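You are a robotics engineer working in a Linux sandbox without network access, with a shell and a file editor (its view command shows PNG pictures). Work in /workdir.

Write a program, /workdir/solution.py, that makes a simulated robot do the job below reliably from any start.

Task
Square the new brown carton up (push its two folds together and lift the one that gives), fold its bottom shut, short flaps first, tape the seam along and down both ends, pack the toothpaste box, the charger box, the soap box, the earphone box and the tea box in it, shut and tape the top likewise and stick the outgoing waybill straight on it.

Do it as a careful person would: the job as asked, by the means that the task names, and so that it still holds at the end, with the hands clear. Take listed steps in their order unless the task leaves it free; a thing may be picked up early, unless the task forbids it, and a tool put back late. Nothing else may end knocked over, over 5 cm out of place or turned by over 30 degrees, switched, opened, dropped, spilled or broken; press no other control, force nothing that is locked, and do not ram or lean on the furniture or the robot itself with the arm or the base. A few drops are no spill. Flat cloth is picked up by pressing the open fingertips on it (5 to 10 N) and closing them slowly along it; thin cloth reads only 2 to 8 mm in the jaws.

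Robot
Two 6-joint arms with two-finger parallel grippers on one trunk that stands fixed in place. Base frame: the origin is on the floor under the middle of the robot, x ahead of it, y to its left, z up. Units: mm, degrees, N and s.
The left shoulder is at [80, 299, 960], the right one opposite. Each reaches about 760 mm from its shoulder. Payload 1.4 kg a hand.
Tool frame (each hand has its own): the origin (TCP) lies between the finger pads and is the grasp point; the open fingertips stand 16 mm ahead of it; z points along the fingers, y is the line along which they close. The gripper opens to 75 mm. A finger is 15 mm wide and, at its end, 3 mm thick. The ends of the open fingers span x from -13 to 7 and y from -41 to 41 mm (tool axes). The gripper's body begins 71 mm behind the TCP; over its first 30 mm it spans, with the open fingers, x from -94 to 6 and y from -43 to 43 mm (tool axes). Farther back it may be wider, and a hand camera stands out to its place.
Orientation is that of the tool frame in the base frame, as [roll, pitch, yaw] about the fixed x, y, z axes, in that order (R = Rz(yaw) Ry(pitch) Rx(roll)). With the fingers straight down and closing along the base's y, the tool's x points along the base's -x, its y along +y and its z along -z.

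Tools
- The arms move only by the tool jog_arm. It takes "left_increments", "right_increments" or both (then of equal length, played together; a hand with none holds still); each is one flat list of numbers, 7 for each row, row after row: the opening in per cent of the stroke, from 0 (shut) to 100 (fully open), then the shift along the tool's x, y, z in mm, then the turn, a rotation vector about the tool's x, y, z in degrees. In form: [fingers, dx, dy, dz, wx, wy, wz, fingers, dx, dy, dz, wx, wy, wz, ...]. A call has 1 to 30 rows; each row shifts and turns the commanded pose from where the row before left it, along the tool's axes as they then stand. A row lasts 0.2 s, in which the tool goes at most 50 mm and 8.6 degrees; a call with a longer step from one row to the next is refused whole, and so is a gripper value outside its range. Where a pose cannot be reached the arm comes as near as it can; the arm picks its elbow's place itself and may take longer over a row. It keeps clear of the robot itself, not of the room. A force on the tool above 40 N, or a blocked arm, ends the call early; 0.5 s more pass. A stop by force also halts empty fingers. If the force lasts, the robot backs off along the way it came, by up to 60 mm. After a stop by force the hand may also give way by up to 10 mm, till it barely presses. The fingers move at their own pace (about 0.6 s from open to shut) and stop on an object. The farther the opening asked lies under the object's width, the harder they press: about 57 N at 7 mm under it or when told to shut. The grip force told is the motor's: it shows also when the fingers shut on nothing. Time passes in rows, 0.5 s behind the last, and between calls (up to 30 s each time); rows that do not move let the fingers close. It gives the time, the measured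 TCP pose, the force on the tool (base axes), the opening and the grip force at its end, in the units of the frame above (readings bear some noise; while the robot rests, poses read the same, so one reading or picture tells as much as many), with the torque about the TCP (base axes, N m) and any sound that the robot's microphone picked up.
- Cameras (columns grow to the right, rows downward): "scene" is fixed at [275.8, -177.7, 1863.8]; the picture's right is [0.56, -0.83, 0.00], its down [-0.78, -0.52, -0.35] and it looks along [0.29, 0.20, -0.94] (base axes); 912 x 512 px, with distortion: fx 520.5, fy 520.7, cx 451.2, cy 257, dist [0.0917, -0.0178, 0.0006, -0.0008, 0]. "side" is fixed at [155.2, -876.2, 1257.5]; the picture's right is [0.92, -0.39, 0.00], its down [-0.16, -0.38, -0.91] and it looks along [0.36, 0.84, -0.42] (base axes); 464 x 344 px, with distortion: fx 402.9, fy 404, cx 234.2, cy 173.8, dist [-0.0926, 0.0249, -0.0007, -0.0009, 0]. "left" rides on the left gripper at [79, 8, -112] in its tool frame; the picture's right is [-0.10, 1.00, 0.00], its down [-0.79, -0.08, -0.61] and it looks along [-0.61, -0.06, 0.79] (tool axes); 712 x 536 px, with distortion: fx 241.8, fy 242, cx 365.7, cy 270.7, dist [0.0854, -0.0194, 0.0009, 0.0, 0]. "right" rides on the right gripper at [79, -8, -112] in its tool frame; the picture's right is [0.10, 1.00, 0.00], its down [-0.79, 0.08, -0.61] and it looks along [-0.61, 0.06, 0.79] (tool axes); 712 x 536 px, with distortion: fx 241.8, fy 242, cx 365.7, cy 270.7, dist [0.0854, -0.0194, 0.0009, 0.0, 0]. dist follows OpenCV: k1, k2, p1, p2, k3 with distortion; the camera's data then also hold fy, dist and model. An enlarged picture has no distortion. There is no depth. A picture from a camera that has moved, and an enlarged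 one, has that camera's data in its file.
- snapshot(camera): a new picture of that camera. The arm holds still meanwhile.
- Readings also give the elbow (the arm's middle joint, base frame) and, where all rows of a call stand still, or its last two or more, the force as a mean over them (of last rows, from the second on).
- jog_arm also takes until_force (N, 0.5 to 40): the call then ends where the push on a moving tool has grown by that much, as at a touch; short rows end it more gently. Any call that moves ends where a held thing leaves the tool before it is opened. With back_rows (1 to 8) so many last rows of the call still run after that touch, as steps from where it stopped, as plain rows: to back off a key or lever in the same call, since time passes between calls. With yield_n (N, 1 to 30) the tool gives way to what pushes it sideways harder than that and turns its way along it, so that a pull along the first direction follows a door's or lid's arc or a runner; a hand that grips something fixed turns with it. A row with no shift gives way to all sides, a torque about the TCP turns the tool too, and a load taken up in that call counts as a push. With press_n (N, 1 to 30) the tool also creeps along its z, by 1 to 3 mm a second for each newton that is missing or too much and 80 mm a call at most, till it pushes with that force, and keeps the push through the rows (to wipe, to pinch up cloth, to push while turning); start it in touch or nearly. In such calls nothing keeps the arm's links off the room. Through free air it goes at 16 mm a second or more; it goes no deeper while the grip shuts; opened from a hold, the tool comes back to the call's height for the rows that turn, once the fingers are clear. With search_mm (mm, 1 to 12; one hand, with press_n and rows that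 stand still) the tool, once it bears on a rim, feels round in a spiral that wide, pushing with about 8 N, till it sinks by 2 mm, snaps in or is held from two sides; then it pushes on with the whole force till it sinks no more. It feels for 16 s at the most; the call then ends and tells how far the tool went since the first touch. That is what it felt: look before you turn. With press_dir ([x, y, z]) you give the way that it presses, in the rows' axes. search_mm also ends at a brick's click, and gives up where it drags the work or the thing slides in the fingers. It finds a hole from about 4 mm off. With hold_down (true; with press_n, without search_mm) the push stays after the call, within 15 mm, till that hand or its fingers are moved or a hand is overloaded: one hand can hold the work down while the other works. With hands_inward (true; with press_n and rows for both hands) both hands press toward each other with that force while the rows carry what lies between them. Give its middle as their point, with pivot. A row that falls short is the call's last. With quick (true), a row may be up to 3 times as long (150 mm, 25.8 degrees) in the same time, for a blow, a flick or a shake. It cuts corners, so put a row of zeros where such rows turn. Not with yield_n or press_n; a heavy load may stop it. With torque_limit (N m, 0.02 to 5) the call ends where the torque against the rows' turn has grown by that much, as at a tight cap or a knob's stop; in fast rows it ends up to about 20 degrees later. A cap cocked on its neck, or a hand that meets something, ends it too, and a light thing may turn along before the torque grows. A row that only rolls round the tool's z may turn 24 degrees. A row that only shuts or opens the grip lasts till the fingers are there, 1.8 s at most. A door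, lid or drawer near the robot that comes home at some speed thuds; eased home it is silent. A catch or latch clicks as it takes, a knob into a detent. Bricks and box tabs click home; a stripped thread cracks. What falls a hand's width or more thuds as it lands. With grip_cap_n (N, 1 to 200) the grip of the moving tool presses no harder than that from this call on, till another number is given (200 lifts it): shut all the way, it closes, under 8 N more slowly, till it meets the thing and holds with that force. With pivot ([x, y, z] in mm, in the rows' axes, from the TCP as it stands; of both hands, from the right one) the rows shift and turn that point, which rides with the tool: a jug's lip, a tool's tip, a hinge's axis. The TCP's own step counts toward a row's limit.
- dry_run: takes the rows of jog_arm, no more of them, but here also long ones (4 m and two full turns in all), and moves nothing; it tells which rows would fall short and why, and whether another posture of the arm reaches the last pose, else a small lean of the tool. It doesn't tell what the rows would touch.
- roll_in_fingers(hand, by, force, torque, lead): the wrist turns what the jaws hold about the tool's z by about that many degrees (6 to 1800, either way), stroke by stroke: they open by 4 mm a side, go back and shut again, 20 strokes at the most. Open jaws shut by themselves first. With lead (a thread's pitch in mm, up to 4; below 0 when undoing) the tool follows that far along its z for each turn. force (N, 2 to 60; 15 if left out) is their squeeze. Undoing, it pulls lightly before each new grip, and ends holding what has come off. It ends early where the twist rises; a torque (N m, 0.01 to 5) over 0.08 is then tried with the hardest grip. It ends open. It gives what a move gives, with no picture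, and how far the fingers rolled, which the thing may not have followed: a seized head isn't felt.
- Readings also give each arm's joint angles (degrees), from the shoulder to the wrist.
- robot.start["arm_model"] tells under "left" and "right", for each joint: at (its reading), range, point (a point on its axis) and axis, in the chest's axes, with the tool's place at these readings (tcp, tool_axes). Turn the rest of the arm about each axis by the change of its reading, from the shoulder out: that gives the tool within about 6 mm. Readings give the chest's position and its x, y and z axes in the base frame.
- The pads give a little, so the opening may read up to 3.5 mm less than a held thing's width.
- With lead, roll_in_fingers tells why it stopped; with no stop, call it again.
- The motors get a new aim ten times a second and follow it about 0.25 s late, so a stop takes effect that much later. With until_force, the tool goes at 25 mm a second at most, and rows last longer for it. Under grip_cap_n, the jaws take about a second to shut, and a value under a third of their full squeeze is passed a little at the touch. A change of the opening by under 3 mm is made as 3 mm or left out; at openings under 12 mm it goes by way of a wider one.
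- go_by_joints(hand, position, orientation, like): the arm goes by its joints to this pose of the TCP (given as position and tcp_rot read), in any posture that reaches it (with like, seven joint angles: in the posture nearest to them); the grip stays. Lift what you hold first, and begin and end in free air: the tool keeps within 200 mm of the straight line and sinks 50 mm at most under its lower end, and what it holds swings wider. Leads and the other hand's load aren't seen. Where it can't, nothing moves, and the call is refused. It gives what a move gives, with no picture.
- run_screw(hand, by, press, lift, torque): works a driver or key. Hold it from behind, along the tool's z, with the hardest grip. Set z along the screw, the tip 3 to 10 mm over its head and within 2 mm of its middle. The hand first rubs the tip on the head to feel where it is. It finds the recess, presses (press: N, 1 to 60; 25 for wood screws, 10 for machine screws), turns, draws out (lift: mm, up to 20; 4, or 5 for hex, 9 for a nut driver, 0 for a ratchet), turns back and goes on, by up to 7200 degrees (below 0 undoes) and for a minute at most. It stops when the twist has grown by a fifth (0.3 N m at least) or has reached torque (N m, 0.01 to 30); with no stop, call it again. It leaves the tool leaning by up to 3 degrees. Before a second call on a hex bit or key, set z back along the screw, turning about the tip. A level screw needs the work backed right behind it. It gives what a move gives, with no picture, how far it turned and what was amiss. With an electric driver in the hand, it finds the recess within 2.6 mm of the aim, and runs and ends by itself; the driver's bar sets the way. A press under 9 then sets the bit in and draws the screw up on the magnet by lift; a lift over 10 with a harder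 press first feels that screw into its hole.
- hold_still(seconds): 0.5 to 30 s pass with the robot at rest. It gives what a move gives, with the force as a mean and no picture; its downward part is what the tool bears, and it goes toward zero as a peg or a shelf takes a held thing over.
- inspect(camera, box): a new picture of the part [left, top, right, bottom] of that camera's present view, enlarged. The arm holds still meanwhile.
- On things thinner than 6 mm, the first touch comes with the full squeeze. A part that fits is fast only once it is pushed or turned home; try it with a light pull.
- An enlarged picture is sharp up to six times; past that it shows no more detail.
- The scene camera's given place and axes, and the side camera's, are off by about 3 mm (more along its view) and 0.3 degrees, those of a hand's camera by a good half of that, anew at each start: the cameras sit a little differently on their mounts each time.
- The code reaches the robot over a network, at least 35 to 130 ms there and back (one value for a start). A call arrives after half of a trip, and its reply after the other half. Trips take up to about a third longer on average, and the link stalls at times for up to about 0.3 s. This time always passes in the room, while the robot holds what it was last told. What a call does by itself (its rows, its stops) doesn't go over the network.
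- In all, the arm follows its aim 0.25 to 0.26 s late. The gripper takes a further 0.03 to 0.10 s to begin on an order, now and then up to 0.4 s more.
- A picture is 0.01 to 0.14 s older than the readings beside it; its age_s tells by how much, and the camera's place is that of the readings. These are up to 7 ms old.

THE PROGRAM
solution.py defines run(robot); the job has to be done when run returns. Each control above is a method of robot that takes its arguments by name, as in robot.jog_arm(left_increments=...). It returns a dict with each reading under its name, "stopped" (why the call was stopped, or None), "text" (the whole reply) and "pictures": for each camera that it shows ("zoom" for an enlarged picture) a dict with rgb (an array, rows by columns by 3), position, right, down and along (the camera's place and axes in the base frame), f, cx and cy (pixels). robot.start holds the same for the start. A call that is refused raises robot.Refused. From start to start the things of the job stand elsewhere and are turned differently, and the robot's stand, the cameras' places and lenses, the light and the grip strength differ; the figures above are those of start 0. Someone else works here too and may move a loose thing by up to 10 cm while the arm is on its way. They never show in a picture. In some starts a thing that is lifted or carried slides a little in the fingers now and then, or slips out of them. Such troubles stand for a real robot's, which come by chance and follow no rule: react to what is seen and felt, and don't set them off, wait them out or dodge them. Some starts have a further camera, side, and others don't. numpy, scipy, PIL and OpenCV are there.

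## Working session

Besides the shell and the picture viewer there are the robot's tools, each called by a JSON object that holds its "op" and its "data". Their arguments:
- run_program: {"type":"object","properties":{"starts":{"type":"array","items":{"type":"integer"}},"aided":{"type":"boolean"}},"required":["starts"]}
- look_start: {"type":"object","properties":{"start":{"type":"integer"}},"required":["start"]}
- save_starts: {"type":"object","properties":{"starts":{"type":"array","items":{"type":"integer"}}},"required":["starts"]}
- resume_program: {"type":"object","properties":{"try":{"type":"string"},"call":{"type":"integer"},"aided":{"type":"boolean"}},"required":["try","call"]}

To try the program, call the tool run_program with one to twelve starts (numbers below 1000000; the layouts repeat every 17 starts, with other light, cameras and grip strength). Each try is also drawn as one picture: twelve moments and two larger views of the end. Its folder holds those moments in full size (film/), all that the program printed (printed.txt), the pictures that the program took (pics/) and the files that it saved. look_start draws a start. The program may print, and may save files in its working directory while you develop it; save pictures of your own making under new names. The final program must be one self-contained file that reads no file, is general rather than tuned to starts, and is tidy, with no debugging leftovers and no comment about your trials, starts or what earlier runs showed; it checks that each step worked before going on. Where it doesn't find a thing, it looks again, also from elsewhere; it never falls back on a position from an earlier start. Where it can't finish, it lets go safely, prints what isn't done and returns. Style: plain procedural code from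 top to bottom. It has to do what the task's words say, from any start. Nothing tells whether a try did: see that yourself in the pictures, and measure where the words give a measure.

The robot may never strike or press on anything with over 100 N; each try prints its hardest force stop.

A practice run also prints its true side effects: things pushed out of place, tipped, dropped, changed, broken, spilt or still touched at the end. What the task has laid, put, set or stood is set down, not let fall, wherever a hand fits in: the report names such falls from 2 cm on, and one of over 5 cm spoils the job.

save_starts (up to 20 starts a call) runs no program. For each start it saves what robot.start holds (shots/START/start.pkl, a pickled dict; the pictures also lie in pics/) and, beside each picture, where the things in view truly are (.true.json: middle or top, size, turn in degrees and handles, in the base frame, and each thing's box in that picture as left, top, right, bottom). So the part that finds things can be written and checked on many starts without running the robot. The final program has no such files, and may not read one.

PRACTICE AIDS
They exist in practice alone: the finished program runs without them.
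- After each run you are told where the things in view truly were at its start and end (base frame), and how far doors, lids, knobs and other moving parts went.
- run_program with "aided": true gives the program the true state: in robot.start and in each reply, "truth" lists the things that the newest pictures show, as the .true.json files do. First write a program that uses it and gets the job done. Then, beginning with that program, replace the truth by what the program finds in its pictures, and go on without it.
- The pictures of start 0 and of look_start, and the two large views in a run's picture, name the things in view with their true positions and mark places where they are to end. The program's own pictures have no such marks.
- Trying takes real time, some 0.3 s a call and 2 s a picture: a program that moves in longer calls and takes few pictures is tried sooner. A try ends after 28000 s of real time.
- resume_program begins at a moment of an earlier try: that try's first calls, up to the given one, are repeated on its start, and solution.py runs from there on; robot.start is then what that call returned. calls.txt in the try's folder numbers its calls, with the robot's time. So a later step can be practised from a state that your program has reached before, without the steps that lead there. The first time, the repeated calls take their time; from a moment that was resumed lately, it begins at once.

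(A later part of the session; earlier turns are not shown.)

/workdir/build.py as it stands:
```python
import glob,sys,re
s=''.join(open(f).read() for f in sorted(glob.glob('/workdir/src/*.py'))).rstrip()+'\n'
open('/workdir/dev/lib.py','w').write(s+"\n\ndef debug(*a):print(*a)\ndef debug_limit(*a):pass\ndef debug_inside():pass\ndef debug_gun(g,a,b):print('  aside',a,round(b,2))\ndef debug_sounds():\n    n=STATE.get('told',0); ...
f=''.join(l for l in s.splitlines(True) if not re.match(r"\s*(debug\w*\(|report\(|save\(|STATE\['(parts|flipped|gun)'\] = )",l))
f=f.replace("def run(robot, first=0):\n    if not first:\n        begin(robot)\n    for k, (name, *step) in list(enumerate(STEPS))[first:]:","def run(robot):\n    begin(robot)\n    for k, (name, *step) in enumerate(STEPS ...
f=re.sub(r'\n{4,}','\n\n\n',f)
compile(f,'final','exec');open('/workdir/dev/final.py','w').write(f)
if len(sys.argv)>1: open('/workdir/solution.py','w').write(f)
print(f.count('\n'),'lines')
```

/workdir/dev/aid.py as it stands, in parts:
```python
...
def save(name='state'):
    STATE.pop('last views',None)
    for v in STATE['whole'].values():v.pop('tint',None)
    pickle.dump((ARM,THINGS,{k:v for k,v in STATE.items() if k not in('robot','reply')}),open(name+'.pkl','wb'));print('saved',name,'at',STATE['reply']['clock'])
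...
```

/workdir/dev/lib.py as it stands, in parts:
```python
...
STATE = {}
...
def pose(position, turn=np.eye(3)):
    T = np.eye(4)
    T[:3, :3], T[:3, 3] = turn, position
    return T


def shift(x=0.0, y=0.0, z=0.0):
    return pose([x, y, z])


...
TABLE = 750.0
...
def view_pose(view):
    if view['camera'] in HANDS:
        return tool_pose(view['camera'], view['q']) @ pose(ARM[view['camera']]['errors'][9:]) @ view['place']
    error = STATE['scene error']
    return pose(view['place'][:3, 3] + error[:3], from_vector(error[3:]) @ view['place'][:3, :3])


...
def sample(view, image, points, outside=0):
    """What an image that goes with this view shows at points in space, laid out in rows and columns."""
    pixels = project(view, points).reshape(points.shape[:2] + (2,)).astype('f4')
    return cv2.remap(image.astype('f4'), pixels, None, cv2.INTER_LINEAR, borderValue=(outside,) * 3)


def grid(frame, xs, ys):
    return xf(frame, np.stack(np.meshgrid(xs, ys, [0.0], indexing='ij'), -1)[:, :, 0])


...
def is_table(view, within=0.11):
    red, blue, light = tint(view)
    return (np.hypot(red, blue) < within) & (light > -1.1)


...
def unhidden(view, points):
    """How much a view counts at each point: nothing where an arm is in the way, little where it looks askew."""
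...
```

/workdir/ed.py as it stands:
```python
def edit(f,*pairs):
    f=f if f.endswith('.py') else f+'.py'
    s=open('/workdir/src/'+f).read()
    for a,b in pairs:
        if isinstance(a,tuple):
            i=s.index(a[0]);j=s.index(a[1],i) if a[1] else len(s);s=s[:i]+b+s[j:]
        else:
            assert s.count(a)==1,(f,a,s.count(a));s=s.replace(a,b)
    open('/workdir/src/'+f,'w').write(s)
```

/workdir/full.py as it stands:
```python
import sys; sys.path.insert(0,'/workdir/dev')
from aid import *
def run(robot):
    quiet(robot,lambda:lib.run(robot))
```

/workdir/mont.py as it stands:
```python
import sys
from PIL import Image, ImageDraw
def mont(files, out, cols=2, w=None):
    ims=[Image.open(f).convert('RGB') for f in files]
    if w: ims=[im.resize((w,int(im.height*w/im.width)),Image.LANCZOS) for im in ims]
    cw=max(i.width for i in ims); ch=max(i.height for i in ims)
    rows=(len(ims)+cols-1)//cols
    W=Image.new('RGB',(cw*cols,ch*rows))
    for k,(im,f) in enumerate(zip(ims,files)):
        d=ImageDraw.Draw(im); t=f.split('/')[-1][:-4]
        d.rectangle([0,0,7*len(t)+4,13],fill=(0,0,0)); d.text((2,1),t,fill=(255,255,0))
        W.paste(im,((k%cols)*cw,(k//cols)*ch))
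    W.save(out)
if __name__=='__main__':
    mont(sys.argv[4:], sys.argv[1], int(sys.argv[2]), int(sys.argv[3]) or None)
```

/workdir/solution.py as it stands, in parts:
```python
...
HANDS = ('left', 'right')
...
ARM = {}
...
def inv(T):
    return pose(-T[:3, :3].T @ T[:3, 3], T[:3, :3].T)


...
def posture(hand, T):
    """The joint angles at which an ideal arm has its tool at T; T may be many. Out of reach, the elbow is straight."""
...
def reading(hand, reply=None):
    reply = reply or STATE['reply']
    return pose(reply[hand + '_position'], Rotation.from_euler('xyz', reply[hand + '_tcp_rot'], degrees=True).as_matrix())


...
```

```bash
cd /workdir && P=runs/146_start226/pics; python mont.py view/m.png 4 400 $P/003_scene.png $P/004_zoom.png $P/008_left.png $P/011_left.png $P/015_left.png $P/034_right.png $P/038_right.png $P/041_right.png $P/000_left.png $P/000_right.png $P/000_scene.png $P/000_side.png; sed -n 1,194p src/e_find.py; cat src/c_room.py
```

```text
# ---------------------------------------------------------------- finding the things

def flat_carton(x, y, seam):
    return set_down(carton(np.eye(4), 2.0), (x, y), rot(Z, seam) @ rot(X, -90))


def carton_outline(view, box, leeway):
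    """The outline of the brown patches that lie where the carton is expected."""
    expected = np.zeros(view['rgb'].shape[:2], 'u1')
    things = [part for name, T in THINGS.items() for part in bulk(name, T)]
    for blocks, wider, value in ((panels(box), leeway, 1), (things, 8, 0)):
        for middle, turn, half in blocks:
            pixels = project(view, middle + (CUBE * (half + wider)) @ turn.T)
            if (pixels[:, 0] > -1e4).all():
                cv2.fillConvexPoly(expected, cv2.convexHull(pixels.astype('i4')), value)
    return outline(view, tint(view)[0] - tint(view)[1] > 0.28, is_brown(view) & (expected & beside_arms(view) > 0))


def spot_flat_carton(view):
    """Where the large brown sheet lies, and the heading of its length."""
    points = grid(shift(z=TABLE + 8), np.arange(100, 800, 4), np.arange(-450, 450, 4))
    brown = grow(grow(grow(sample(view, is_brown(view), points) > 0.5, 2), -14), 12)
    for patch in patches(brown, 2500)[:1]:
        (x, y), (a, b), angle = cv2.minAreaRect(points[patch][:, :2].astype('f4'))
        spot = [x, y, (angle + 45) % 90 + 45]
        seen = [carton_outline(view, flat_carton(*spot), 50)]
        spot, gaps = fit(lambda p: ray_gaps(seen, panels(flat_carton(*p))), spot, [50, 50, 10], (25, 8, 3))
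        if (np.abs(gaps) < 4).sum() > 70:
            return spot
    return None


def fit_carton(box, views, flaps, corner, leeway):
    """The carton near this one that best explains its outline in these views, and the share of the outline that it explains."""
    tilt = rot(Z, -seam_heading(box)) @ box['pose'][:3, :3]
    seen = [carton_outline(view, box, leeway + 30) for view in views]
    if len(seen[-1][1]) < 40:
        return 0, box

    def model(values):
        return set_down(with_folds({**box, 'corner': values[3]}, flaps, values[4:]), values[:2], rot(Z, values[2]) @ tilt)

    here, (view, lines) = box['pose'][:3, 3], seen[-1]
    rays, eye = lines @ view_pose(view)[:3, :3].T, view_pose(view)[:3, 3]
    there = np.percentile(eye + rays * (here[2] - eye[2]) / rays[:, 2:], (5, 95), axis=0).mean(0)
    best = 0, box
    for spot, turn in [(here, 0), (there, 0), (there, leeway / 3), (there, -leeway / 3)] + [(here + leeway * way, 0) for way in (X, Y, -X, -Y)]:
        if best[0] < 0.86:
            guess = np.r_[spot[:2], seam_heading(box) + turn, box['corner'], box['flaps'][list(flaps)]]
            values, gaps = fit(lambda p: ray_gaps(seen, panels(model(p))), guess,
                               np.r_[leeway, leeway, leeway / 3, corner, [15] * len(flaps)], (20, 7, 2.5))
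            best = max(best, (np.mean(np.abs(gaps) < 3), model(values)), key=lambda found: found[0])
    return best


def find_carton(flaps=(), corner=1.0, leeway=30):
    """Corrects the carton's place, its corner angle and these flaps.

    While they do not fit its outline, it looks from elsewhere too, and considers the other ways in which it may have come to lie.
    """
    middle = STATE['carton']['pose'][:3, 3]
    for attempt, hands in enumerate(((), (), free_hands()[:1], free_hands())):
        views = []
        for hand in hands:
            views += look_from(hand, middle, (380, 420, 460), surroundings() + [block(middle, 0, [420, 420, 260])], attempt)
            park(hand)
        views.append(look('scene', middle, 280 + 30 * attempt))
        share, box = max((fit_carton(box, views, flaps, corner, leeway + 35 * attempt)
                          for box in [STATE['carton']] + STATE['otherwise'] * (attempt > 0)), key=lambda found: found[0])
        debug('  found', box['pose'][:2, 3].round(), round(seam_heading(box), 1), round(box['corner'], 1), box['flaps'].round(), round(share, 2))
        if share > 0.8 - 0.07 * attempt:
            STATE.update(carton=box, otherwise=[])
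            return
    fail('the carton is not to be seen as it should stand')


def carton_moved():
    """Tells whether the carton's outline has left its known place; if so, finds it again with the arms away."""
    box = STATE['carton']
    seen = carton_outline(look('scene', box['pose'][:3, 3], 280), box, 110)
    debug('  outline', len(seen[1]), np.mean(np.abs(ray_gaps([seen], panels(box))) < 6).round(2) if len(seen[1]) else 0)
    if len(seen[1]) < 25 or np.mean(np.abs(ray_gaps([seen], panels(box))) < 6) > 0.6:
        return False
    debug('again, moved')
    for hand in free_hands():
        relax(hand)
        back_off(hand)
        park(hand)
    find_carton(leeway=80)
    return True


def beside_arms(view):
    """The pixels that no arm covers."""
    clear = np.ones(view['rgb'].shape[:2], 'u1')
    for middles, radii in view['arms']:
        sizes = (radii + 10) * view['lens'][0, 0] / np.linalg.norm(middles - view_pose(view)[:3, 3], axis=1)
        for pixel, size in zip(project(view, middles).astype(int).tolist(), sizes):
            cv2.circle(clear, pixel, int(size), 0, -1)
    return clear


def unhidden(view, points):
    """How much a view counts at each point: nothing where an arm is in the way, little where it looks askew."""
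    T = view_pose(view)
    rays = unit(points - T[:3, 3])
    weight = sample(view, beside_arms(view), points) * rays[..., 2] ** 4
    if view['camera'] in HANDS:
        x, y, z = np.moveaxis(rays @ (T @ inv(view['place']))[:3, :3], -1, 0)
        between = (np.abs(y) < (view['gap'] / 2 - 6) / 160 * np.hypot(x, z)) & (x > -1.3 * z)
        weight *= (x > -0.55 * z) | (np.abs(y) > (view['gap'] / 2 + 24) / 72 * np.abs(x)) | between
    else:
        weight *= points[..., 0] > 190
    return weight


def likeness(views, points, colour):
    """How much the views agree that this colour is seen at each point."""
    total, weights = 0, 0.05
    for view in views:
        weight = unhidden(view, points)
        seen = cv2.GaussianBlur(sample(view, tint(view).transpose(1, 2, 0), points), (0, 0), 1.2)
        spread = np.array([0.07, 0.06, 0.45]) + 0.3 * np.abs(colour)
        total, weights = total + weight * np.exp(-(((seen - colour) / spread) ** 2).sum(2) / 2), weights + weight
    return total / weights


def covers(part, points, margin=0):
    x, y = np.moveaxis(np.abs(points[..., :2] - part['at']), -1, 0)
    length, width = np.array(part['size'][:2]) / 2 + margin
    return np.hypot(x, y) < length if part.get('round') else (x < length) & (y < width)


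def vacant(points, name, room):
    """The points that stay this far from the walls and from all things but the one named."""
    blocks = STATE['walls'] + [part for other, T in THINGS.items() if other != name for part in bulk(other, T)]
    return np.all([(np.abs((points - middle) @ turn) > half + [room, room, 20]).any(2) for middle, turn, half in blocks], 0)


def colour_matches(name, views, middle, reach, yaws):
    """The free places, each with its likeliest headings, where a thing's colours are seen best with bare table round them, and how well."""
    parts = SHAPES[name]
    span = 4 * (max(abs(part['at'][0]) + part['size'][0] // 2 for part in parts) // 4 + 7)
    xs, ys = (np.arange(m - r - span, m + r + span, 4.0) for m, r in zip(middle, reach))
    maps = [likeness(views, grid(shift(z=TABLE + part['size'][2]), xs, ys), part['colour']) for part in parts]
    maps.append(likeness(views, grid(shift(z=TABLE + 15), xs, ys), np.zeros(3)))
    points = grid(shift(z=TABLE + 30), xs, ys)
    shown = 1 - 0.05 / (0.05 + sum(unhidden(view, points) for view in views))
    free = (np.abs(points[..., :2] - middle) <= reach).all(2)
    free &= vacant(points, name, 12) & (np.linalg.norm(points - JOINTS[HANDS[name not in BOXES]][0][0], axis=2) < 740)
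    scores = []
    for yaw in yaws:
        local = grid(pose(np.zeros(3), rot(Z, -yaw)), *[np.arange(-span, span + 1, 4)] * 2)
        masks = [covers(part, local, -4) & ~np.any([covers(top, local) for top in parts[k + 1:]] + [local[..., 2] > 0], 0)
                 for k, part in enumerate(parts)]
        masks.append(np.any([covers(part, local, 24) for part in parts], 0) & ~np.any([covers(part, local, 8) for part in parts], 0))
        means = [cv2.filter2D(image, -1, mask / mask.sum()) / (cv2.filter2D(shown, -1, mask / mask.sum()) + 0.1) ** 0.75
                 for image, mask in zip(maps, masks)]
        scores.append(free * np.prod(np.maximum(means, 0), 0) ** (1 / len(means)))
    scores, found = np.array(scores).reshape(len(yaws), -1), []
    points = points.reshape(-1, 3) - 30 * Z
    for _ in range(3):
        near = np.linalg.norm(points - points[np.argmax(scores.max(0))], axis=1) < 50
        there = scores * near
        found += [(there[k].max(), pose(points[np.argmax(there[k])], rot(Z, yaws[k]))) for k in np.argsort(-there.max(1))[:6]]
        scores -= there
    return found


def rim(part):
    """Points along the edge of a part's top, and the directions that lead outward there."""
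    length, width, height = part['size']
    if part.get('round'):
        outward = np.array([rot(Z, angle) @ X for angle in range(0, 360, 10)])
        points = outward * length / 2
    else:
        sides = [(s * X, Y, length, width) for s in (-1, 1)] + [(s * Y, X, width, length) for s in (-1, 1)]
        outward = np.repeat([side[0] for side in sides], 12, 0)
        points = np.array([out * far / 2 + t * along * wide for out, along, far, wide in sides for t in np.linspace(-0.44, 0.44, 12)])
    return points + [*part['at'], height], outward


NUDGES = [np.array([pose([step * x, step * y, 0], rot(Z, turn * w)) for x in range(-reach, reach + 1) for y in range(-reach, reach + 1) for w in range(-3, 4)])
          for step, turn, reach in ((2.5, 2.5, 6), (1.2, 1.2, 3), (0.5, 0.5, 3))]


def sharpen(parts, T, views):
    """Shifts and turns a pose until the edges of the parts' tops lie on edges in the pictures. Tells also how well they do."""
    points, outward = map(np.concatenate, zip(*map(rim, parts)))
    weights = np.array([unhidden(view, xf(T, points)[None])[0] for view in views])
    weights *= weights.mean(1, keepdims=True) ** 2
    weights /= weights.sum(0) + 0.1 * weights.max() + 1e-9


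# ---------------------------------------------------------------- the room

# A thing's parts: where they lie in its frame, their length, width and top, and their colour beside the table's.
# A box also has its ink: light or dark, and how long the two rows of its name are.
SHAPES = {
    'toothpaste box': [dict(at=(0, 0), size=(145, 40, 34), colour=(-0.42, 0.06, -0.1), ink=(1, 70, 62))],
    'charger box': [dict(at=(0, 0), size=(75, 52, 34), colour=(0.14, 0.08, 0.25), ink=(-1, 47, 48))],
    'soap box': [dict(at=(0, 0), size=(80, 52, 30), colour=(0.56, 0.24, -0.25), ink=(-1, 30, 35))],
    'earphone box': [dict(at=(0, 0), size=(72, 50, 28), colour=(0.14, 0.09, -0.95), ink=(1, 29, 50))],
    'tea box': [dict(at=(0, 0), size=(68, 50, 40), colour=(-0.25, -0.28, -0.25), ink=(1, 31, 46))],
    'gun': [dict(at=(0, 0), size=(130, 22, 43), colour=(-0.22, 0.46, -0.4)),
            dict(at=(124.5, 27.4), size=(108, 108, 52), colour=(0.58, -0.5, -0.25), round=True),
            dict(at=(124.5, 27.4), size=(76, 76, 54), colour=(-0.2, 0.45, -0.35), round=True)],
    'feeder': [dict(at=(0, 0), size=(105, 118, 75), colour=(0.1, 0.17, -0.95)),
               dict(at=(-36, 0), size=(94, 60, 75), colour=(0.14, 0.08, 0.2))],
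}
GUN_HEAD = dict(at=(160, -18), size=(168, 60, 52))
BOXES = [name for name in SHAPES if name.endswith('box')]
WEIGHTS = {'gun': (3.3, (115, 10, 23)), **{name: (0.7, (0, 0, 17)) for name in BOXES}}
THINGS = {}
PARKED = {hand: pose([200, 300 * SIDE[hand], 1010], lean()) for hand in HANDS}
ROOM = PLATFORM + [block([-50, 0, 1300], 0, [70, 70, 900]), block([60, 300, 920], 0, [100, 100, 160]),
                   block([60, -300, 920], 0, [100, 100, 160]), block([700, 0, TABLE - 50], 0, [1100, 3000, 100])]
ANYTHING = block([700, 0, TABLE], 0, [1100, 3000, 156])


def bulk(name, T):
    """The blocks that a thing fills when it lies at T."""
    parts = SHAPES[name][:2] + [GUN_HEAD] * (name == 'gun')
    return [(xf(T, [*part['at'], part['size'][2] / 2]), T[:3, :3], np.array(part['size']) / 2) for part in parts]


def on_table(*but):
    return [part for name, T in THINGS.items() if name not in but for part in bulk(name, T)]


def surroundings(*but):
    """Everything that an arm has to keep clear of, but for the things named."""
    blocks = ROOM + STATE['walls'] + on_table(*but)
    return blocks if 'carton' in but else blocks + panels(STATE['carton'])


def apart(blocks, others):
    """How far upright blocks stay from other ones, seen from above; below zero where they overlap."""
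    gaps = [1e3]
    for middle, turn, half in blocks:
        for other_middle, other_turn, other_half in others:
            ways = np.r_[turn.T[:2], other_turn.T[:2]]
            gaps.append((np.abs(ways @ (middle - other_middle)) - np.abs(ways @ turn) @ half - np.abs(ways @ other_turn) @ other_half).max())
    return min(gaps)


def room_for(blocks):
    return apart(blocks, on_table())


def choose(what, options, scores):
    """The best option; after a trouble, any one that is nearly as good."""
    scores = np.asarray(scores, float)
    best = int(np.argmax(scores + 5 * np.random.random(len(scores)) * (scores > 0) * (STATE['retries'] > 0)))
    debug(what, round(scores[best]), options[best] if np.ndim(options[best]) < 2 else best) if 'enter' not in what else 0
    if scores[best] < -2:
        fail(f'no room to {what}')
    return options[best]


def free_hands():
    return [hand for hand in HANDS if not ARM[hand]['load']]


def park(hand, opening=None):
    travel(hand, PARKED[hand], surroundings(), opening)


def back_off(hand):
    """Opens fingers that pinch something, and draws them back and up as far as the arm can."""
    if np.linalg.norm(xf(ARM[hand]['aim'], TIP) - xf(PARKED[hand], TIP)) < 30:
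        return
    if ARM[hand]['held'] is None and finger_gap(hand) > 1:
        fingers(4, **{hand: min(100, finger_gap(hand) / 0.75 + 25)})
    for step in (lambda T: T @ shift(z=-35), lambda T: shift(z=25) @ T):
        T = eased(hand, step(ARM[hand]['aim']))
        if rate(hand, [[T]], ROOM + STATE['walls'], finger_gap(hand), None, other_arm(hand))[0] > 0:
            follow(10, **{hand: T})


def bring(poses, opening):
    """Takes both hands to their poses, first the one whose place is the freer."""
    first, second = sorted(poses, key=lambda hand: -clearance(hand, solve(hand, poses[hand]), [], 40, None, other_arm(hand))[0])
    if clearance(first, solve(first, poses[first]), [], 40, None, other_arm(first))[0] < 15:
        park(second)
    for hand in (first, second):
        travel(hand, poses[hand], surroundings(), opening[hand] if isinstance(opening, dict) else opening)
    settle(*poses)
```

View /workdir/view/m.png

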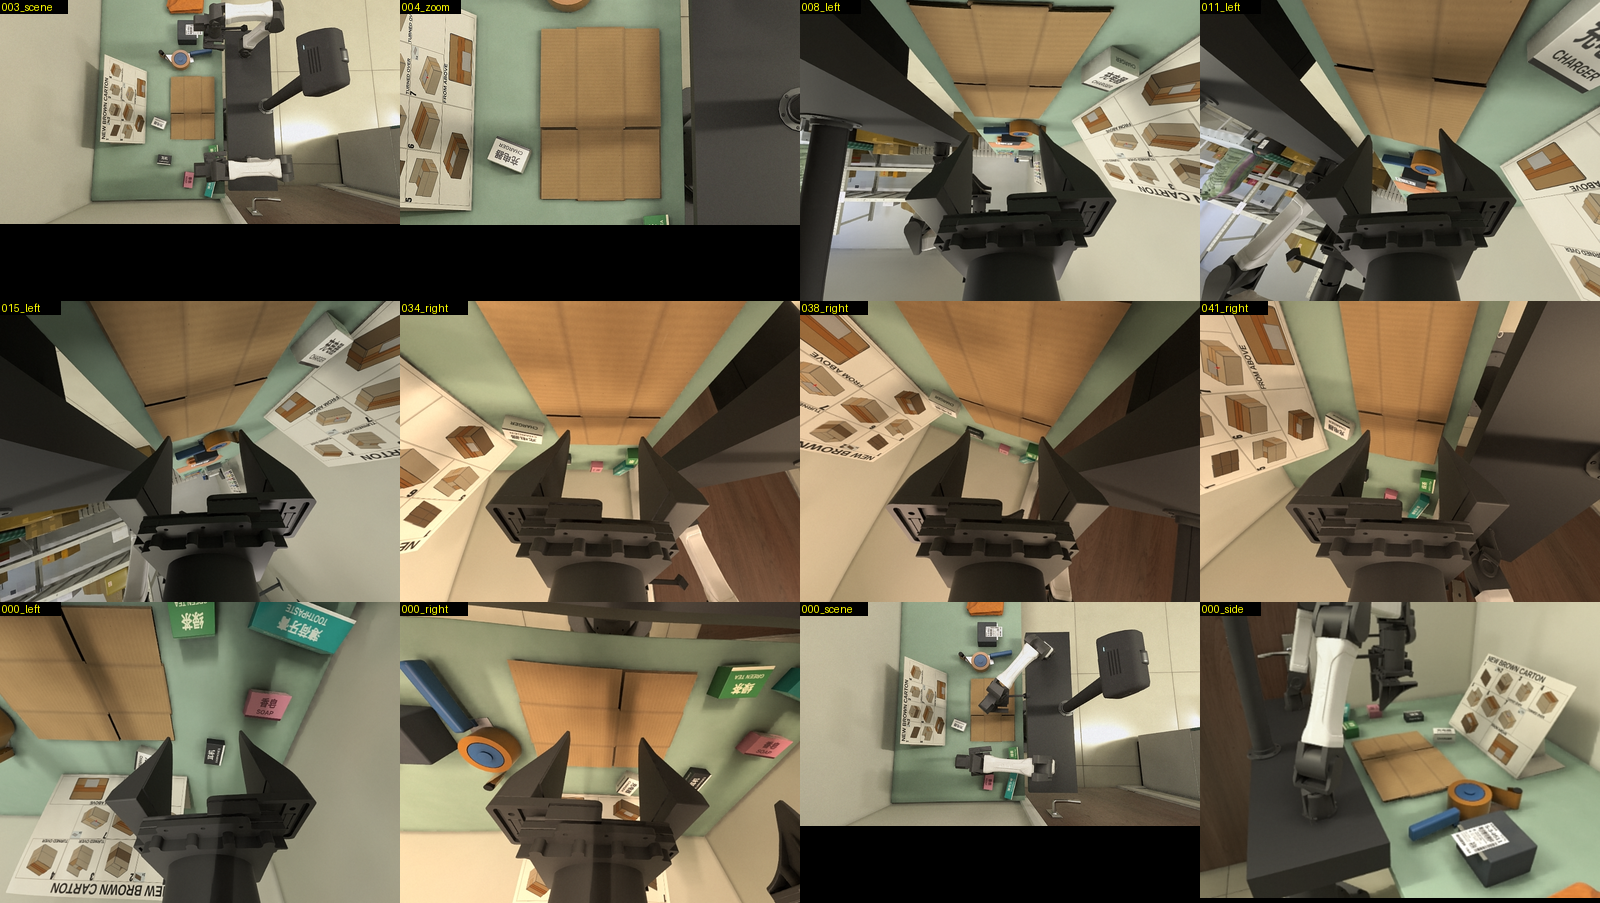

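{"op": "save_starts", "data": {"starts": [1000,1001,1002,1003,1004,1005,1006,1007,1008,1009,1010,1011,1012,1013,1014,1015,1016,1017,1018,1019]}}

```text
shots/1000: start.pkl, pics/000_scene.true.json, pics/000_right.true.json, pics/000_left.true.json, pics/000_side.true.json
shots/1001: start.pkl, pics/000_scene.true.json, pics/000_right.true.json, pics/000_left.true.json, pics/000_side.true.json
shots/1002: start.pkl, pics/000_scene.true.json, pics/000_right.true.json, pics/000_left.true.json, pics/000_side.true.json
shots/1003: start.pkl, pics/000_scene.true.json, pics/000_right.true.json, pics/000_left.true.json, pics/000_side.true.json
shots/1004: start.pkl, pics/000_scene.true.json, pics/000_right.true.json, pics/000_left.true.json, pics/000_side.true.json
shots/1005: start.pkl, pics/000_scene.true.json, pics/000_right.true.json, pics/000_left.true.json, pics/000_side.true.json
shots/1006: start.pkl, pics/000_scene.true.json, pics/000_right.true.json, pics/000_left.true.json, pics/000_side.true.json
shots/1007: start.pkl, pics/000_scene.true.json, pics/000_right.true.json, pics/000_left.true.json, pics/000_side.true.json
shots/1008: start.pkl, pics/000_scene.true.json, pics/000_right.true.json, pics/000_left.true.json, pics/000_side.true.json
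shots/1009: start.pkl, pics/000_scene.true.json, pics/000_right.true.json, pics/000_left.true.json, pics/000_side.true.json
shots/1010: start.pkl, pics/000_scene.true.json, pics/000_right.true.json, pics/000_left.true.json, pics/000_side.true.json
shots/1011: start.pkl, pics/000_scene.true.json, pics/000_right.true.json, pics/000_left.true.json, pics/000_side.true.json
shots/1012: start.pkl, pics/000_scene.true.json, pics/000_right.true.json, pics/000_left.true.json, pics/000_side.true.json
shots/1013: start.pkl, pics/000_scene.true.json, pics/000_right.true.json, pics/000_left.true.json, pics/000_side.true.json
shots/1014: start.pkl, pics/000_scene.true.json, pics/000_right.true.json, pics/000_left.true.json, pics/000_side.true.json
shots/1015: start.pkl, pics/000_scene.true.json, pics/000_right.true.json, pics/000_left.true.json, pics/000_side.true.json
shots/1016: start.pkl, pics/000_scene.true.json, pics/000_right.true.json, pics/000_left.true.json, pics/000_side.true.json
shots/1017: start.pkl, pics/000_scene.true.json, pics/000_right.true.json, pics/000_left.true.json, pics/000_side.true.json
shots/1018: start.pkl, pics/000_scene.true.json, pics/000_right.true.json, pics/000_left.true.json, pics/000_side.true.json
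shots/1019: start.pkl, pics/000_scene.true.json, pics/000_right.true.json, pics/000_left.true.json, pics/000_side.true.json
```

```bash
cd /workdir && cat pk.py; cat dev/off.py | head -60; ls runs | wc -l; ls runs | sed 's/.*start//' | sort -n | uniq | wc -l; cat runs/146_start226/pics/034_right.json; cat runs/146_start226/pics/003_scene.json
```

```text
import sys,os,glob
def pics(run):
    L=[l.split() for l in open(f'/workdir/runs/{run}/calls.txt')]
    C=[float(l[1]) for l in L if l[-1] in('snapshot','inspect')]
    P=sorted((f for f in os.listdir(f'/workdir/runs/{run}/pics') if f.endswith('png') and not f.startswith('000')),key=lambda f:int(f.split('_')[0]))
    return C,P
if __name__=='__main__':
    C,P=pics(sys.argv[1]);print(len(C),len(P))
    print(*[f'{t}:{p[:-4]}' for t,p in zip(C,P) if float(sys.argv[2])<=t<=float(sys.argv[3])])
import sys; sys.path.insert(0,'/workdir/dev')
from aid import *
class R:pass
def load(run):
    s=int(run.split('start')[1])%17
    r=R();r.start=pickle.load(open(f'/workdir/shots/{s}/start.pkl','rb'));begin(r);THINGS.clear()
    return pickle.load(open(f'/workdir/runs/{run}/survey.pkl','rb'))
def sheet(ims,cols,w,name='view/m.png'):
    ims=[cv2.resize(np.asarray(i).astype('u1'),(w,int(w*ims[0].shape[0]/ims[0].shape[1])),interpolation=cv2.INTER_AREA) for i in ims];ims+=[ims[0]*0]*(-len(ims)%cols)
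    Image.fromarray(np.vstack([np.hstack(ims[i:i+cols]) for i in range(0,len(ims),cols)])).save('/workdir/'+name)
def overlay(v,blocks=(),lines=None):
    im=np.ascontiguousarray(v['rgb']).copy()
    for C in corners(blocks) if len(blocks) else ():
        for a in range(8):
            for b in(1,2,4):
                if not a&b:
                    u=project(v,np.linspace(C[a],C[a+b],6))
                    if (np.abs(u)<3000).all():cv2.polylines(im,[(u*16).astype('i4')],False,(0,255,255),1,cv2.LINE_AA,4)
    if lines is not None:
        for u in project(v,xf(view_pose(v),lines*100)):cv2.circle(im,tuple(u.round().astype(int)),2,(255,0,0),-1)
    return im
def loadcal(run):
    spot,views,tr=load(run);p,e,a=pickle.load(open('/workdir/view/cal.pkl','rb'))[run];STATE['scene error']=e
    for h in HANDS:ARM[h]['errors']=a[h]
    return p,views,tr
def rest(path):
    s=int(path.split('start')[1].split('/')[0])%17
    r=R();r.start=pickle.load(open(f'/workdir/shots/{s}/start.pkl','rb'));THINGS.clear();restore(r,path)
def thing_blocks(): return [b for n,T in THINGS.items() for b in bulk(n,T)]
def ortho(v,z=TABLE+30,xs=np.arange(800,100,-3),ys=np.arange(650,-650,-3)):
    P=grid(shift(z=z),xs,ys);im=sample(v,v['rgb'],P);w=unhidden(v,P);im[w==0]*=[1,.3,.3];return im
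259
111
{"position": [365.7, -216.8, 948.6], "right": [-0.9951, -0.0839, -0.0523], "down": [-0.0801, 0.3743, 0.9238], "along": [-0.0579, 0.9235, -0.3792], "f": 241.8, "cx": 365.7, "cy": 270.7, "fy": 242.0, "dist": [0.0854, -0.0194, 0.0009, 0.0, 0], "model": "radial", "age_s": 0.117}{"position": [328.6, 248.0, 2206.7], "right": [-1.0, 0.0074, 0.0], "down": [0.0073, 0.9866, -0.1632], "along": [-0.0012, -0.1632, -0.9866], "f": 583.1, "cx": 451.2, "cy": 257.0, "fy": 583.4, "dist": [0.0917, -0.0178, 0.0006, -0.0008, 0], "model": "radial", "age_s": 0.112}
```

```bash
cd /workdir && cat > e10.py <<'E'
import sys,glob,json,os;sys.path.insert(0,'/workdir/dev')
import lib;from lib import *
from PIL import Image
np.set_printoptions(precision=2,suppress=True,linewidth=170)
def load(f):
    j=json.load(open(f[:-3]+'json'));j['rgb']=np.asarray(Image.open(f).convert('RGB'))
    place=pose(j['position'],np.array([j['right'],j['down'],j['along']]).T)
    lens=np.array([[j['f'],0,j['cx']],[0,j.get('fy',j['f']),j['cy']],[0,0,1]])
    return dict(camera='scene',rgb=j['rgb'],lens=lens,dist=np.array(j.get('dist',np.zeros(5)),float),place=place,arms=[])
STATE.update({'scene error':np.zeros(6)})
def col(v):
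    r,g,b=np.log(cv2.GaussianBlur(v['rgb'].astype('f4'),(0,0),0.8)+4).transpose(2,0,1);return np.dstack([r-g,b-g,g])
G=grid(shift(z=TABLE),np.arange(330,620,6),np.arange(-500,500,6))
def old(v):
    seen=sample(v,col(v),G).reshape(-1,3);seen=seen[(seen[:,2]>3.9)&(np.abs(seen[:,:2]-np.array([-.19,-.17])).max(1)<.14)]
    if not len(seen):return np.zeros(3)
    alike=np.abs(seen[::8,None,:2]-seen[:,:2]).max(2)<.025
    return np.median(seen[alike[np.argmax(alike.sum(1))]],0)
def mode(seen):
    alike=np.abs(seen[::8,None,:2]-seen[:,:2]).max(2)<.025
    return np.median(seen[alike[np.argmax(alike.sum(1))]],0),alike.sum(1).max()/len(seen),len(seen)
def runs():
    done={}
    for d in sorted(glob.glob('/workdir/runs/*_start*'),reverse=True):
        s=int(d.split('start')[1]);P=sorted((f for f in os.listdir(d+'/pics') if f.endswith('png') and not f.startswith('000')),key=lambda f:int(f.split('_')[0])) if os.path.isdir(d+'/pics') else []
        if s in done or len(P)<16 or 'scene' not in P[0] or 'zoom' not in P[1] or not all('left' in p for p in P[2:9]) or not all('right' in p for p in P[9:16]):continue
        done[s]=1;yield s,[d+'/pics/'+p for p in P[:16]]
if __name__=='__main__':
  rows=[]
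  for s,P in runs():
    sc=load(P[0]);c=col(sc);seen=sample(sc,c,G).reshape(-1,3);m,share,n=mode(seen[seen[:,2]>3.9])
    bare=np.hypot(*(seen[:,:2]-m[:2]).T)<.06
    row=[s,*m,share,np.abs(m-old(sc)).max()]
    for f in (P[2],P[9]):
        v=load(f);x=sample(v,col(v),G).reshape(-1,3);mm,sh,n=mode(x[bare&(x[:,2]>3.9)]);row+=[*mm,sh,n,np.abs(mm-old(v))[:2].max()]
    rows.append(row)
  rows=np.array(rows);np.save('/tmp/cast.npy',rows)
  print(len(rows));print('min',rows.min(0));print('med',np.median(rows,0));print('max',rows.max(0));print('sd',rows.std(0))
  for r in rows:
    if max(r[5],r[11],r[17])>.02:print(r)
E
python e10.py
```

```text
109
min [   0.     -0.21   -0.24    4.78    0.36    0.     -0.19   -0.23    4.88    0.37 1798.      0.     -0.24   -0.27    4.78    0.41 1572.      0.  ]
med [  81.     -0.12   -0.17    5.04    0.47    0.     -0.12   -0.17    5.08    0.53 2308.      0.     -0.13   -0.18    5.05    0.58 2519.      0.  ]
max [ 234.     -0.04   -0.07    5.32    0.64    0.15   -0.04   -0.07    5.42    0.79 3577.      0.02   -0.     -0.09    5.32    0.79 3220.      0.27]
sd [ 75.35   0.04   0.04   0.1    0.06   0.02   0.03   0.03   0.11   0.1  425.16   0.     0.04   0.04   0.11   0.1  387.96   0.03]
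[ 226.     -0.1    -0.19    5.04    0.52    0.     -0.11   -0.16    5.18    0.66 2631.      0.     -0.     -0.27    5.22    0.54 2810.      0.27]
[ 214.     -0.05   -0.24    4.95    0.38    0.06   -0.07   -0.22    5.15    0.4  1982.      0.     -0.09   -0.23    5.      0.61 1882.      0.  ]
[  80.     -0.05   -0.22    5.03    0.45    0.08   -0.1    -0.15    5.29    0.6  2283.      0.     -0.14   -0.2     5.08    0.52 2854.      0.  ]
[  62.     -0.05   -0.21    5.02    0.47    0.03   -0.09   -0.18    5.01    0.5  2134.      0.     -0.09   -0.19    4.94    0.65 2594.      0.  ]
[  45.     -0.05   -0.19    5.14    0.44    0.03   -0.08   -0.17    5.15    0.52 2060.      0.     -0.09   -0.17    5.16    0.79 2537.      0.  ]
[  48.     -0.04   -0.2     5.15    0.49    0.15   -0.12   -0.16    5.26    0.44 2384.      0.     -0.11   -0.2     5.24    0.64 2519.      0.  ]
```

```bash
cd /workdir && cat > e11.py <<'E'
from e10 import *
rows=np.load('/tmp/cast.npy');R={int(r[0]):r for r in rows};w=[]
for s,P in runs():
    for k,(f,at) in enumerate([(P[0],1)]+[(p,6) for p in P[2:9]]+[(p,12) for p in P[9:]]):
        v=load(f);x=sample(v,col(v),G).reshape(-1,3);x=x[x[:,2]>3.9]
        y=x[np.abs(x[:,0]-np.percentile(x[:,0],20))<.12];m,sh,n=mode(y)
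        w.append([s,k,*np.abs(m-R[s][at:at+3]),sh,n/len(x)])
w=np.array(w)
for k in range(15):print(k,w[w[:,1]==k][:,2:5].max(0),w[w[:,1]==k][:,5:].min(0))
E
python e11.py
```

```text
0 [0.   0.   0.01] [0.61 0.48]
1 [0.   0.   0.05] [0.6  0.26]
2 [0.01 0.01 0.19] [0.5  0.25]
3 [0.14 0.08 1.18] [0.43 0.23]
4 [0.16 0.1  1.25] [0.37 0.12]
5 [0.01 0.03 0.25] [0.59 0.26]
6 [0.15 0.1  0.94] [0.42 0.24]
7 [0.14 0.08 1.03] [0.36 0.25]
8 [0.01 0.01 0.07] [0.64 0.26]
9 [0.01 0.01 0.29] [0.66 0.25]
10 [0.01 0.02 0.27] [0.67 0.25]
11 [0.01 0.01 0.19] [0.66 0.28]
12 [0.01 0.02 0.18] [0.64 0.25]
13 [0.01 0.02 0.28] [0.38 0.23]
14 [0.16 0.09 0.91] [0.44 0.23]
```

```bash
cd /workdir && python - <<'E'
from ed import edit
edit('d_see',
("""TABLE_GREEN = np.array([-0.19, -0.17])
""",""),
("""def tint(view):
""",'''def table_colour(view, colour):
    """The commonest of the less red colours that are seen on the table, whatever the camera's cast."""
    points = grid(shift(z=TABLE), np.arange(330, 620, 6), np.arange(-500, 500, 6))
    seen = sample(view, colour, points)[unhidden(view, points) > 0]
    seen = seen[seen[:, 2] > np.percentile(seen[:, 2], 90) - 1.2]
    seen = seen[np.abs(seen[:, 0] - np.percentile(seen[:, 0], 20)) < 0.12]
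    alike = np.abs(seen[::8, None, :2] - seen[:, :2]).max(2) < 0.025
    return np.median(seen[alike[np.argmax(alike.sum(1))]], 0)


def tint(view):
'''),
(("""            seen = sample(view, colour, grid(shift(z=TABLE), np.arange(330""","        view['tint'] = "),"""            STATE['table colour'][view['camera']] = table_colour(view, colour)
"""))
edit('m_run',
("""        except (RuntimeError, STATE['robot'].Refused) as trouble:""","""        except Exception as trouble:"""),
("""        except (RuntimeError, robot.Refused) as trouble:
            with suppress(RuntimeError, robot.Refused):""","""        except Exception as trouble:
            with suppress(Exception):"""))
E
grep -n TABLE_GREEN src/*; python build.py; cat dev/aid.py; grep -n -i "stop" runs/146_start234/calls.txt | head; head -3 runs/146_start234/calls.txt; ls runs/146_start234
```

```text
2493 lines
from lib import *
import lib, pickle, time
from PIL import Image
np.set_printoptions(precision=1,suppress=True,linewidth=170)
ERR16={'left':np.array([0.02,0.13,0.12,-0.37,-0.12,-0.43,-2.,0.09,-0.53]),'right':np.array([0.43,0.36,-0.42,0.25,0.94,-1.0,0.32,0.8,0.])}
TR={}
def truths(cams=('scene','side')):
    seen={}
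    for c in cams:
        try: seen.update({t['name']:t for t in STATE['robot'].snapshot(camera=c)['truth']})
        except STATE['robot'].Refused: pass
    TR.update(seen);return seen
def true_carton():
    """in the frame whose z points to the bottom end (or the top, once STATE['flipped']), x towards the left wall"""
    t=truths();n='new brown carton';get=lambda s:t.get((n+' '+s).strip())
    sides=['left','right','back','front']
    P=[get('left wall'),get('right wall'),get('back wall'),get('')]+[get(f'{s} {e} flap') for e in('bottom','top') for s in sides]
    old=STATE.get('true flaps',np.zeros(8));fl=np.array([p['now'] if p else o for p,o in zip(P[4:],old)]);STATE['true flaps']=fl
    th=P[0]['now'] if P[0] else P[1]['now'] if P[1] else 180-P[2]['now'] if P[2] else STATE.get('true corner',90.);STATE['true corner']=th
    # x to the left wall, z to the bottom: y points from the back wall to the front wall
    order=[0,1,3,2];P=[P[4*j+i] for j in range(3) for i in order];fl=fl[[0,1,3,2,4,5,7,6]]
    C=np.array([b[0] for b in panels(carton(np.eye(4),th,fl))]);k=[i for i,p in enumerate(P) if p]
    A=C[k];B=np.array([P[i]['centre'] for i in k])
    R=Rotation.align_vectors(B-B.mean(0),A-A.mean(0))[0].as_matrix();T=pose(B.mean(0)-R@A.mean(0),R)
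    if STATE.get('flipped'):T=T@pose([0,0,0],rot(X,180));th=180-th;fl=fl[[4,5,7,6,0,1,3,2]]
    return carton(T,th,fl)
def report(tag):
    if 'truth' not in STATE['reply']:return print(tag,*[off_aim(h).round().astype(int) for h in HANDS])
    try:b=true_carton()
    except Exception as e:return print(tag,'no truth')
    T=b['pose']
    print(tag,'th',round(b['corner'],1),T[:3,3].round().astype(int),'az %.0f'%heading(T[:3,0]),'xz %.0f'%(100*T[2,0]),'Z',(T[:3,2]*100).round().astype(int),'fl',b['flaps'][:4].round().astype(int),*[off_aim(h).round().astype(int) for h in HANDS],'give',*[int(np.linalg.norm(ARM[h]['sent'][:3,3]-reading(h)[:3,3])) for h in HANDS],*debug_sounds())
    return b
def fake_find():
    b=report('seen');T=b['pose'];az=heading(T[:3,0]);R=rot(Z,-az)@T[:3,:3]
    a=np.degrees(np.arctan2(R[2,1],R[1,1]));STATE['carton']=set_down(b,T[:2,3],rot(Z,az)@rot(X,90*round(a/90)));return STATE['carton']
def hook():
    lib.report=report;lib.save=save;lib.debug_gun=debug_gun;lib.debug_inside=lambda:'truth' in STATE['reply'] and inside()
def debug_gun(grip,a,b):
    t='-'
    if 'truth' in STATE['reply']:
        C=inv(true_carton()['pose']);g=TR.get('blue tape gun');c,h=xf(C,g['centre'])[1]-1,xf(C,g['handles'][0])[1]
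        t='roll %.0f roller %.0f'%(h+(c-h)*1.3,h+(c-h)*2.45)
    print('  aside',a,round(b,2),'| seen y %.0f'%(a+xf(inv(STATE['carton']['pose'])@where('right')@inv(grip),ROLLER)[1]),'true',t)
def save(name='state'):
    STATE.pop('last views',None)
    for v in STATE['whole'].values():v.pop('tint',None)
    pickle.dump((ARM,THINGS,{k:v for k,v in STATE.items() if k not in('robot','reply')}),open(name+'.pkl','wb'));print('saved',name,'at',STATE['reply']['clock'])
def restore(robot,path):
    begin(robot);hook();a,t,s=pickle.load(open('/workdir/runs/'+path+'.pkl','rb'));ARM.update(a);THINGS.update(t);STATE.update(s)
    for h in HANDS:ARM[h].setdefault('lag',np.zeros(6))
def _proj(c,P):
    q=(np.atleast_2d(P)-c['position'])@np.array([c['right'],c['down'],c['along']]).T
    return q[:,:2]/q[:,2:]*c['f']+[c['cx'],c['cy']]
def shots(name,P,r=200,cams=('side',)):
    for cam in cams:
        c=STATE.setdefault('cams',{}).get(cam)
        if c is None:c=STATE['cams'][cam]=STATE['robot'].snapshot(camera=cam)['pictures'][cam]
        u=_proj(c,P)[0];k=r*c['f']/np.linalg.norm(np.array(P)-c['position']);H,W=c['rgb'].shape[:2]
        p=STATE['robot'].inspect(camera=cam,box=[int(v) for v in(max(0,u[0]-k),max(0,u[1]-k),min(W,u[0]+k),min(H,u[1]+k))])['pictures']['zoom']
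        Image.fromarray(p['rgb']).save(f'{name}_{cam}.png')
def check_things():
    tr=truths();o=[]
    for n,T in THINGS.items():
        k={'gun':'blue tape gun','feeder':'outgoing waybill'}.get(n,n);at={'gun':[93.9,16.4,0],'feeder':[-36,0,0]}.get(n,[0,0,0])
        if k in tr:o+=[n[:5],np.r_[(xf(T,at)-tr[k]['centre'])[:2],wrap(heading(T[:,0])-tr[k]['yaw']-90*(n=='feeder'),180)].round().astype(int)]
    print(*o)
def check_gun(grip):
    g=truths(('scene','side','right')).get('blue tape gun');G=where('right')@inv(grip)
    if g:print('   gun true-model (gun axes)',G[:3,:3].T@(g['centre']-xf(G,[93.9,16.4,29])),g.get('tilt'))
def snap(name,cam):
    Image.fromarray(STATE['robot'].snapshot(camera=cam)['pictures'][cam]['rgb']).save(name+'.png')
def ends(tag='',hands=(('left',1),('right',-1))):
    C=STATE['carton']['pose']
    for hand,s in hands:
        target=xf(C,[112*s,0,20])
        turns=[lean(heading(-s*C[:3,0])+o,t,sp) for o in range(-60,61,15) for t in (30,40,50,60,70) for sp in range(-180,180,30)]
        poses=np.array([placed(target-d*R@SIGHT,R,CAMERA_AT) for R in turns for d in (200,240)])
        sc=rate(hand,poses[:,None],surroundings(),75)
        k=np.argmax(np.minimum(sc,10)+20*((poses[:,:3,:3]@SIGHT)@(-s*C[:3,0])))
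        travel(hand,poses[k],surroundings(),100);wait(.6)
        shots(tag+'end',target,110,(hand,));park(hand)
def fix_things(names=None,limit=30):
    tr=truths()
    for n in names or BOXES:
        if n in tr and n in THINGS and np.linalg.norm(THINGS[n][:2,3]-tr[n]['centre'][:2])>limit:
            THINGS[n]=pose([*tr[n]['centre'][:2],TABLE],rot(Z,tr[n]['yaw']));print('fixed',n)
def inside():
    b=true_carton();tr=truths(('scene','left'));C=inv(b['pose'])
    print('inside',*[(n[:3],(xf(C,tr[n]['centre'])+[0,0,47]).round().astype(int).tolist(),round(wrap(tr[n]['yaw']-heading(b['pose'][:3,0]),180)),tr[n].get('tilt')) for n in BOXES if n in tr and n not in THINGS])
def lab(tag,cams=('scene',),hand='right'):
    t=truths(('scene','side','right')).get('outgoing waybill')
    print(tag,t and (t['centre'],t['yaw'],t.get('tilt'),t['foot_top_z']),'gap',finger_gap('right'),off_aim('right').round(1),*debug_sounds())
    shots(tag,t['centre'] if t else xf(where('right'),[0,0,40]),100,cams)
    if hand:shots2(tag,hand,t['centre'] if t else xf(where('right'),[0,0,40]))
def shots2(tag,hand,P):
    v=look(hand,np.array(P,float),90);Image.fromarray(v['rgb']).save(tag+'_hand.png')
lib.lab=lab

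import builtins,io
def quiet(robot,fn):
    """runs fn, writes the full log to log.txt and prints only a digest"""
    hook();f=open('log.txt','w',buffering=1);L=[]
    def pr(*a,**k):
        b=io.StringIO();builtins.print(*a,file=b,**k);t=b.getvalue();f.write(t);L.append(t)
    lib.print=pr;globals()['print']=pr
    import sys
    tf=open('trace.txt','w',buffering=1);send0=lib.send
    def send(tracks,*a,**k):
        ok=None
        try:send0(tracks,*a,**k);ok=True
        finally:note_trace(tracks,ok)
    def note_trace(tracks,ok):
        fr=sys._getframe(2);names=[]
        while fr and len(names)<3:
            if fr.f_code.co_name not in('<lambda>','run'):names.append(fr.f_code.co_name)
            fr=fr.f_back
        r=STATE['reply']
        tf.write('%.1f %s %s\n'%(r['clock'],'<'.join(names),' | '.join('%s at %s off %s give %d F %s gap %.1f'%(h[0],xf(where(h),ARM[h]['point']).round().astype(int),off_aim(h).round().astype(int),np.linalg.norm(ARM[h]['sent'][:3,3]-reading(h)[:3,3]),np.round(r[h+'_contact_force']).astype(int),finger_gap(h)) for h in tracks)+('' if ok else ' CUT')))
    lib.send=send
    try:fn()
    except Exception:
        import traceback;pr(traceback.format_exc())
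    finally:
        steps=[l for l in L if l.startswith('STEP')]
        builtins.print(steps[-1].strip() if steps else '','| cuts',sum(l.startswith('cut short') for l in L),'retries',sum(l.startswith('again') for l in L),'|',L[-1].split('Not done')[0][-400:])
1 1.2 s jog_arm
2 3.6 s jog_arm
3 3.6 s snapshot
calls.txt
film
film.png
pics
printed.txt
solution.py
```

```bash
cd /workdir && cat > e11.py <<'E'
from e10 import *
import pickle
rows=np.load('/tmp/cast.npy');R={int(r[0]):r for r in rows};w=[]
st=pickle.load(open('/workdir/shots/0/start.pkl','rb'));M={}
for h in HANDS:
    p=st['pictures'][h];M[h]=inv(reading(h,st))@pose(p['position'],np.array([p['right'],p['down'],p['along']]).T);ARM[h]=dict(errors=np.zeros(12))
for s,P in runs():
    for k,(f,at,h) in enumerate([(P[0],1,'scene')]+[(p,6,'left') for p in P[2:9]]+[(p,12,'right') for p in P[9:]]):
        v=load(f)
        if h in HANDS:v.update(camera=h,q=posture(h,v['place']@inv(M[h])),place=M[h],gap=75)
        w.append([s,k,*np.abs(table_colour(v,col(v))-R[s][at:at+3])])
w=np.array(w)
for k in range(15):print(k,w[w[:,1]==k][:,2:5].max(0))
E
python e11.py; cp full.py solution.py
```

```text
0 [0.   0.   0.02]
1 [0.   0.01 0.13]
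2 [0.35 0.22 0.4 ]
3 [0.36 0.24 0.55]
4 [0.36 0.25 0.56]
5 [0.01 0.02 0.21]
6 [0.36 0.25 0.38]
7 [0.35 0.25 0.46]
8 [0.01 0.01 0.06]
9 [0.01 0.01 0.29]
10 [0.01 0.01 0.3 ]
11 [0.01 0.02 0.22]
12 [0.01 0.02 0.23]
13 [0.36 0.22 0.29]
14 [0.34 0.22 0.25]
```

```bash
cd /workdir && python - <<'E'
from ed import edit
edit('d_see',
("""    seen = sample(view, colour, points)[unhidden(view, points) > 0]
""","""    shown, scene = unhidden(view, points) > 0, STATE['whole']['scene']
    if view['camera'] in HANDS:
        shown &= sample(scene, is_table(scene), points) > 0.5
    seen = sample(view, colour, points)[shown]
"""))
E
python build.py; sed -i "s/        v=load(f)$/        v=load(f)\n        if k==0:STATE.update({'whole':{'scene':v},'table colour':{}})/" e11.py; python e11.py; grep -n "STATE\['whole'\]" src/*
```

```text
2496 lines
0 [0.   0.   0.02]
1 [0.13 0.37 0.43]
2 [0.28 0.39 1.12]
3 [0.02 0.02 0.28]
4 [0.02 0.02 0.31]
5 [0.01 0.02 0.22]
6 [0.04 0.03 0.38]
7 [0.02 0.03 0.24]
8 [0.31 0.11 0.29]
9 [0.32 0.06 0.29]
10 [0.24 0.21 0.61]
11 [0.3  0.26 0.7 ]
12 [0.43 0.34 0.75]
13 [0.01 0.02 0.31]
14 [0.01 0.02 0.26]
src/d_see.py:21:    robot, whole = STATE['robot'], STATE['whole'].get(camera)
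src/d_see.py:32:    STATE['whole'][camera] = take_view(camera, note(robot.snapshot(camera=camera))['pictures'][camera])
src/d_see.py:33:    return STATE['whole'][camera]
src/d_see.py:75:    shown, scene = unhidden(view, points) > 0, STATE['whole']['scene']
```

```bash
cd /workdir && cat > e12.py <<'E'
from e10 import *
import pickle
rows=np.load('/tmp/cast.npy');R={int(r[0]):r for r in rows};w=[]
st=pickle.load(open('/workdir/shots/0/start.pkl','rb'));M={}
for h in HANDS:
    p=st['pictures'][h];M[h]=inv(reading(h,st))@pose(p['position'],np.array([p['right'],p['down'],p['along']]).T);ARM[h]=dict(errors=np.zeros(12))
for s,P in runs():
    for k,(f,at,h) in enumerate([(P[0],1,'scene')]+[(p,6,'left') for p in P[2:3]]+[(p,12,'right') for p in P[9:10]]):
        v=load(f);T=v['place']
        if k==0:STATE.update({'whole':{'scene':v},'table colour':{}});sc=v
        if h in HANDS:v.update(camera=h,q=posture(h,v['place']@inv(M[h])),place=M[h],gap=75)
        e=table_colour(v,col(v))-R[s][at:at+3]
        if np.abs(e[:2]).max()>.02:print(s,k,e,(unhidden(v,G)>0).sum(),((unhidden(v,G)>0)&(sample(sc,is_table(sc),G)>.5)).sum(),np.abs(view_pose(v)-T).max())
E
python e12.py | head -20
```

```text
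221 2 [-0.3   0.07 -0.18] 5280 2572 0.004716479339549551
97 2 [-0.16  0.11  0.15] 5842 2710 0.008204909014182249
102 2 [-0.26  0.07 -0.21] 5259 2599 0.013858167462274196
87 1 [-0.13  0.37 -0.43] 4718 1707 0.015582700436311825
85 2 [-0.31  0.05 -0.25] 5289 2645 0.021974045232468598
80 2 [-0.03 -0.01 -0.12] 5759 2761 0.015881229043600342
34 2 [-0.31  0.05 -0.29] 5305 2522 0.01636458969085197
0 1 [-0.01 -0.02 -0.21] 3945 1391 0.016192927033443993
0 2 [-0.28  0.05 -0.29] 5294 2574 0.012469417741158395
```

```bash
cd /workdir && python - <<'E'
from ed import edit
edit('d_see',("unhidden(view, points) > 0, STATE","unhidden(view, points) > 0.005, STATE"),("np.percentile(seen[:, 0], 20)","np.percentile(seen[:, 0], 35)"))
E
python build.py; python e11.py
```

```text
2496 lines
0 [0.   0.   0.01]
1 [0.   0.01 0.08]
2 [0.01 0.01 0.19]
3 [0.02 0.02 0.28]
4 [0.02 0.02 0.31]
5 [0.01 0.02 0.22]
6 [0.02 0.03 0.23]
7 [0.02 0.03 0.24]
8 [0.01 0.01 0.09]
9 [0.01 0.01 0.29]
10 [0.01 0.01 0.27]
11 [0.01 0.02 0.21]
12 [0.01 0.02 0.24]
13 [0.01 0.02 0.29]
14 [0.01 0.02 0.26]
```

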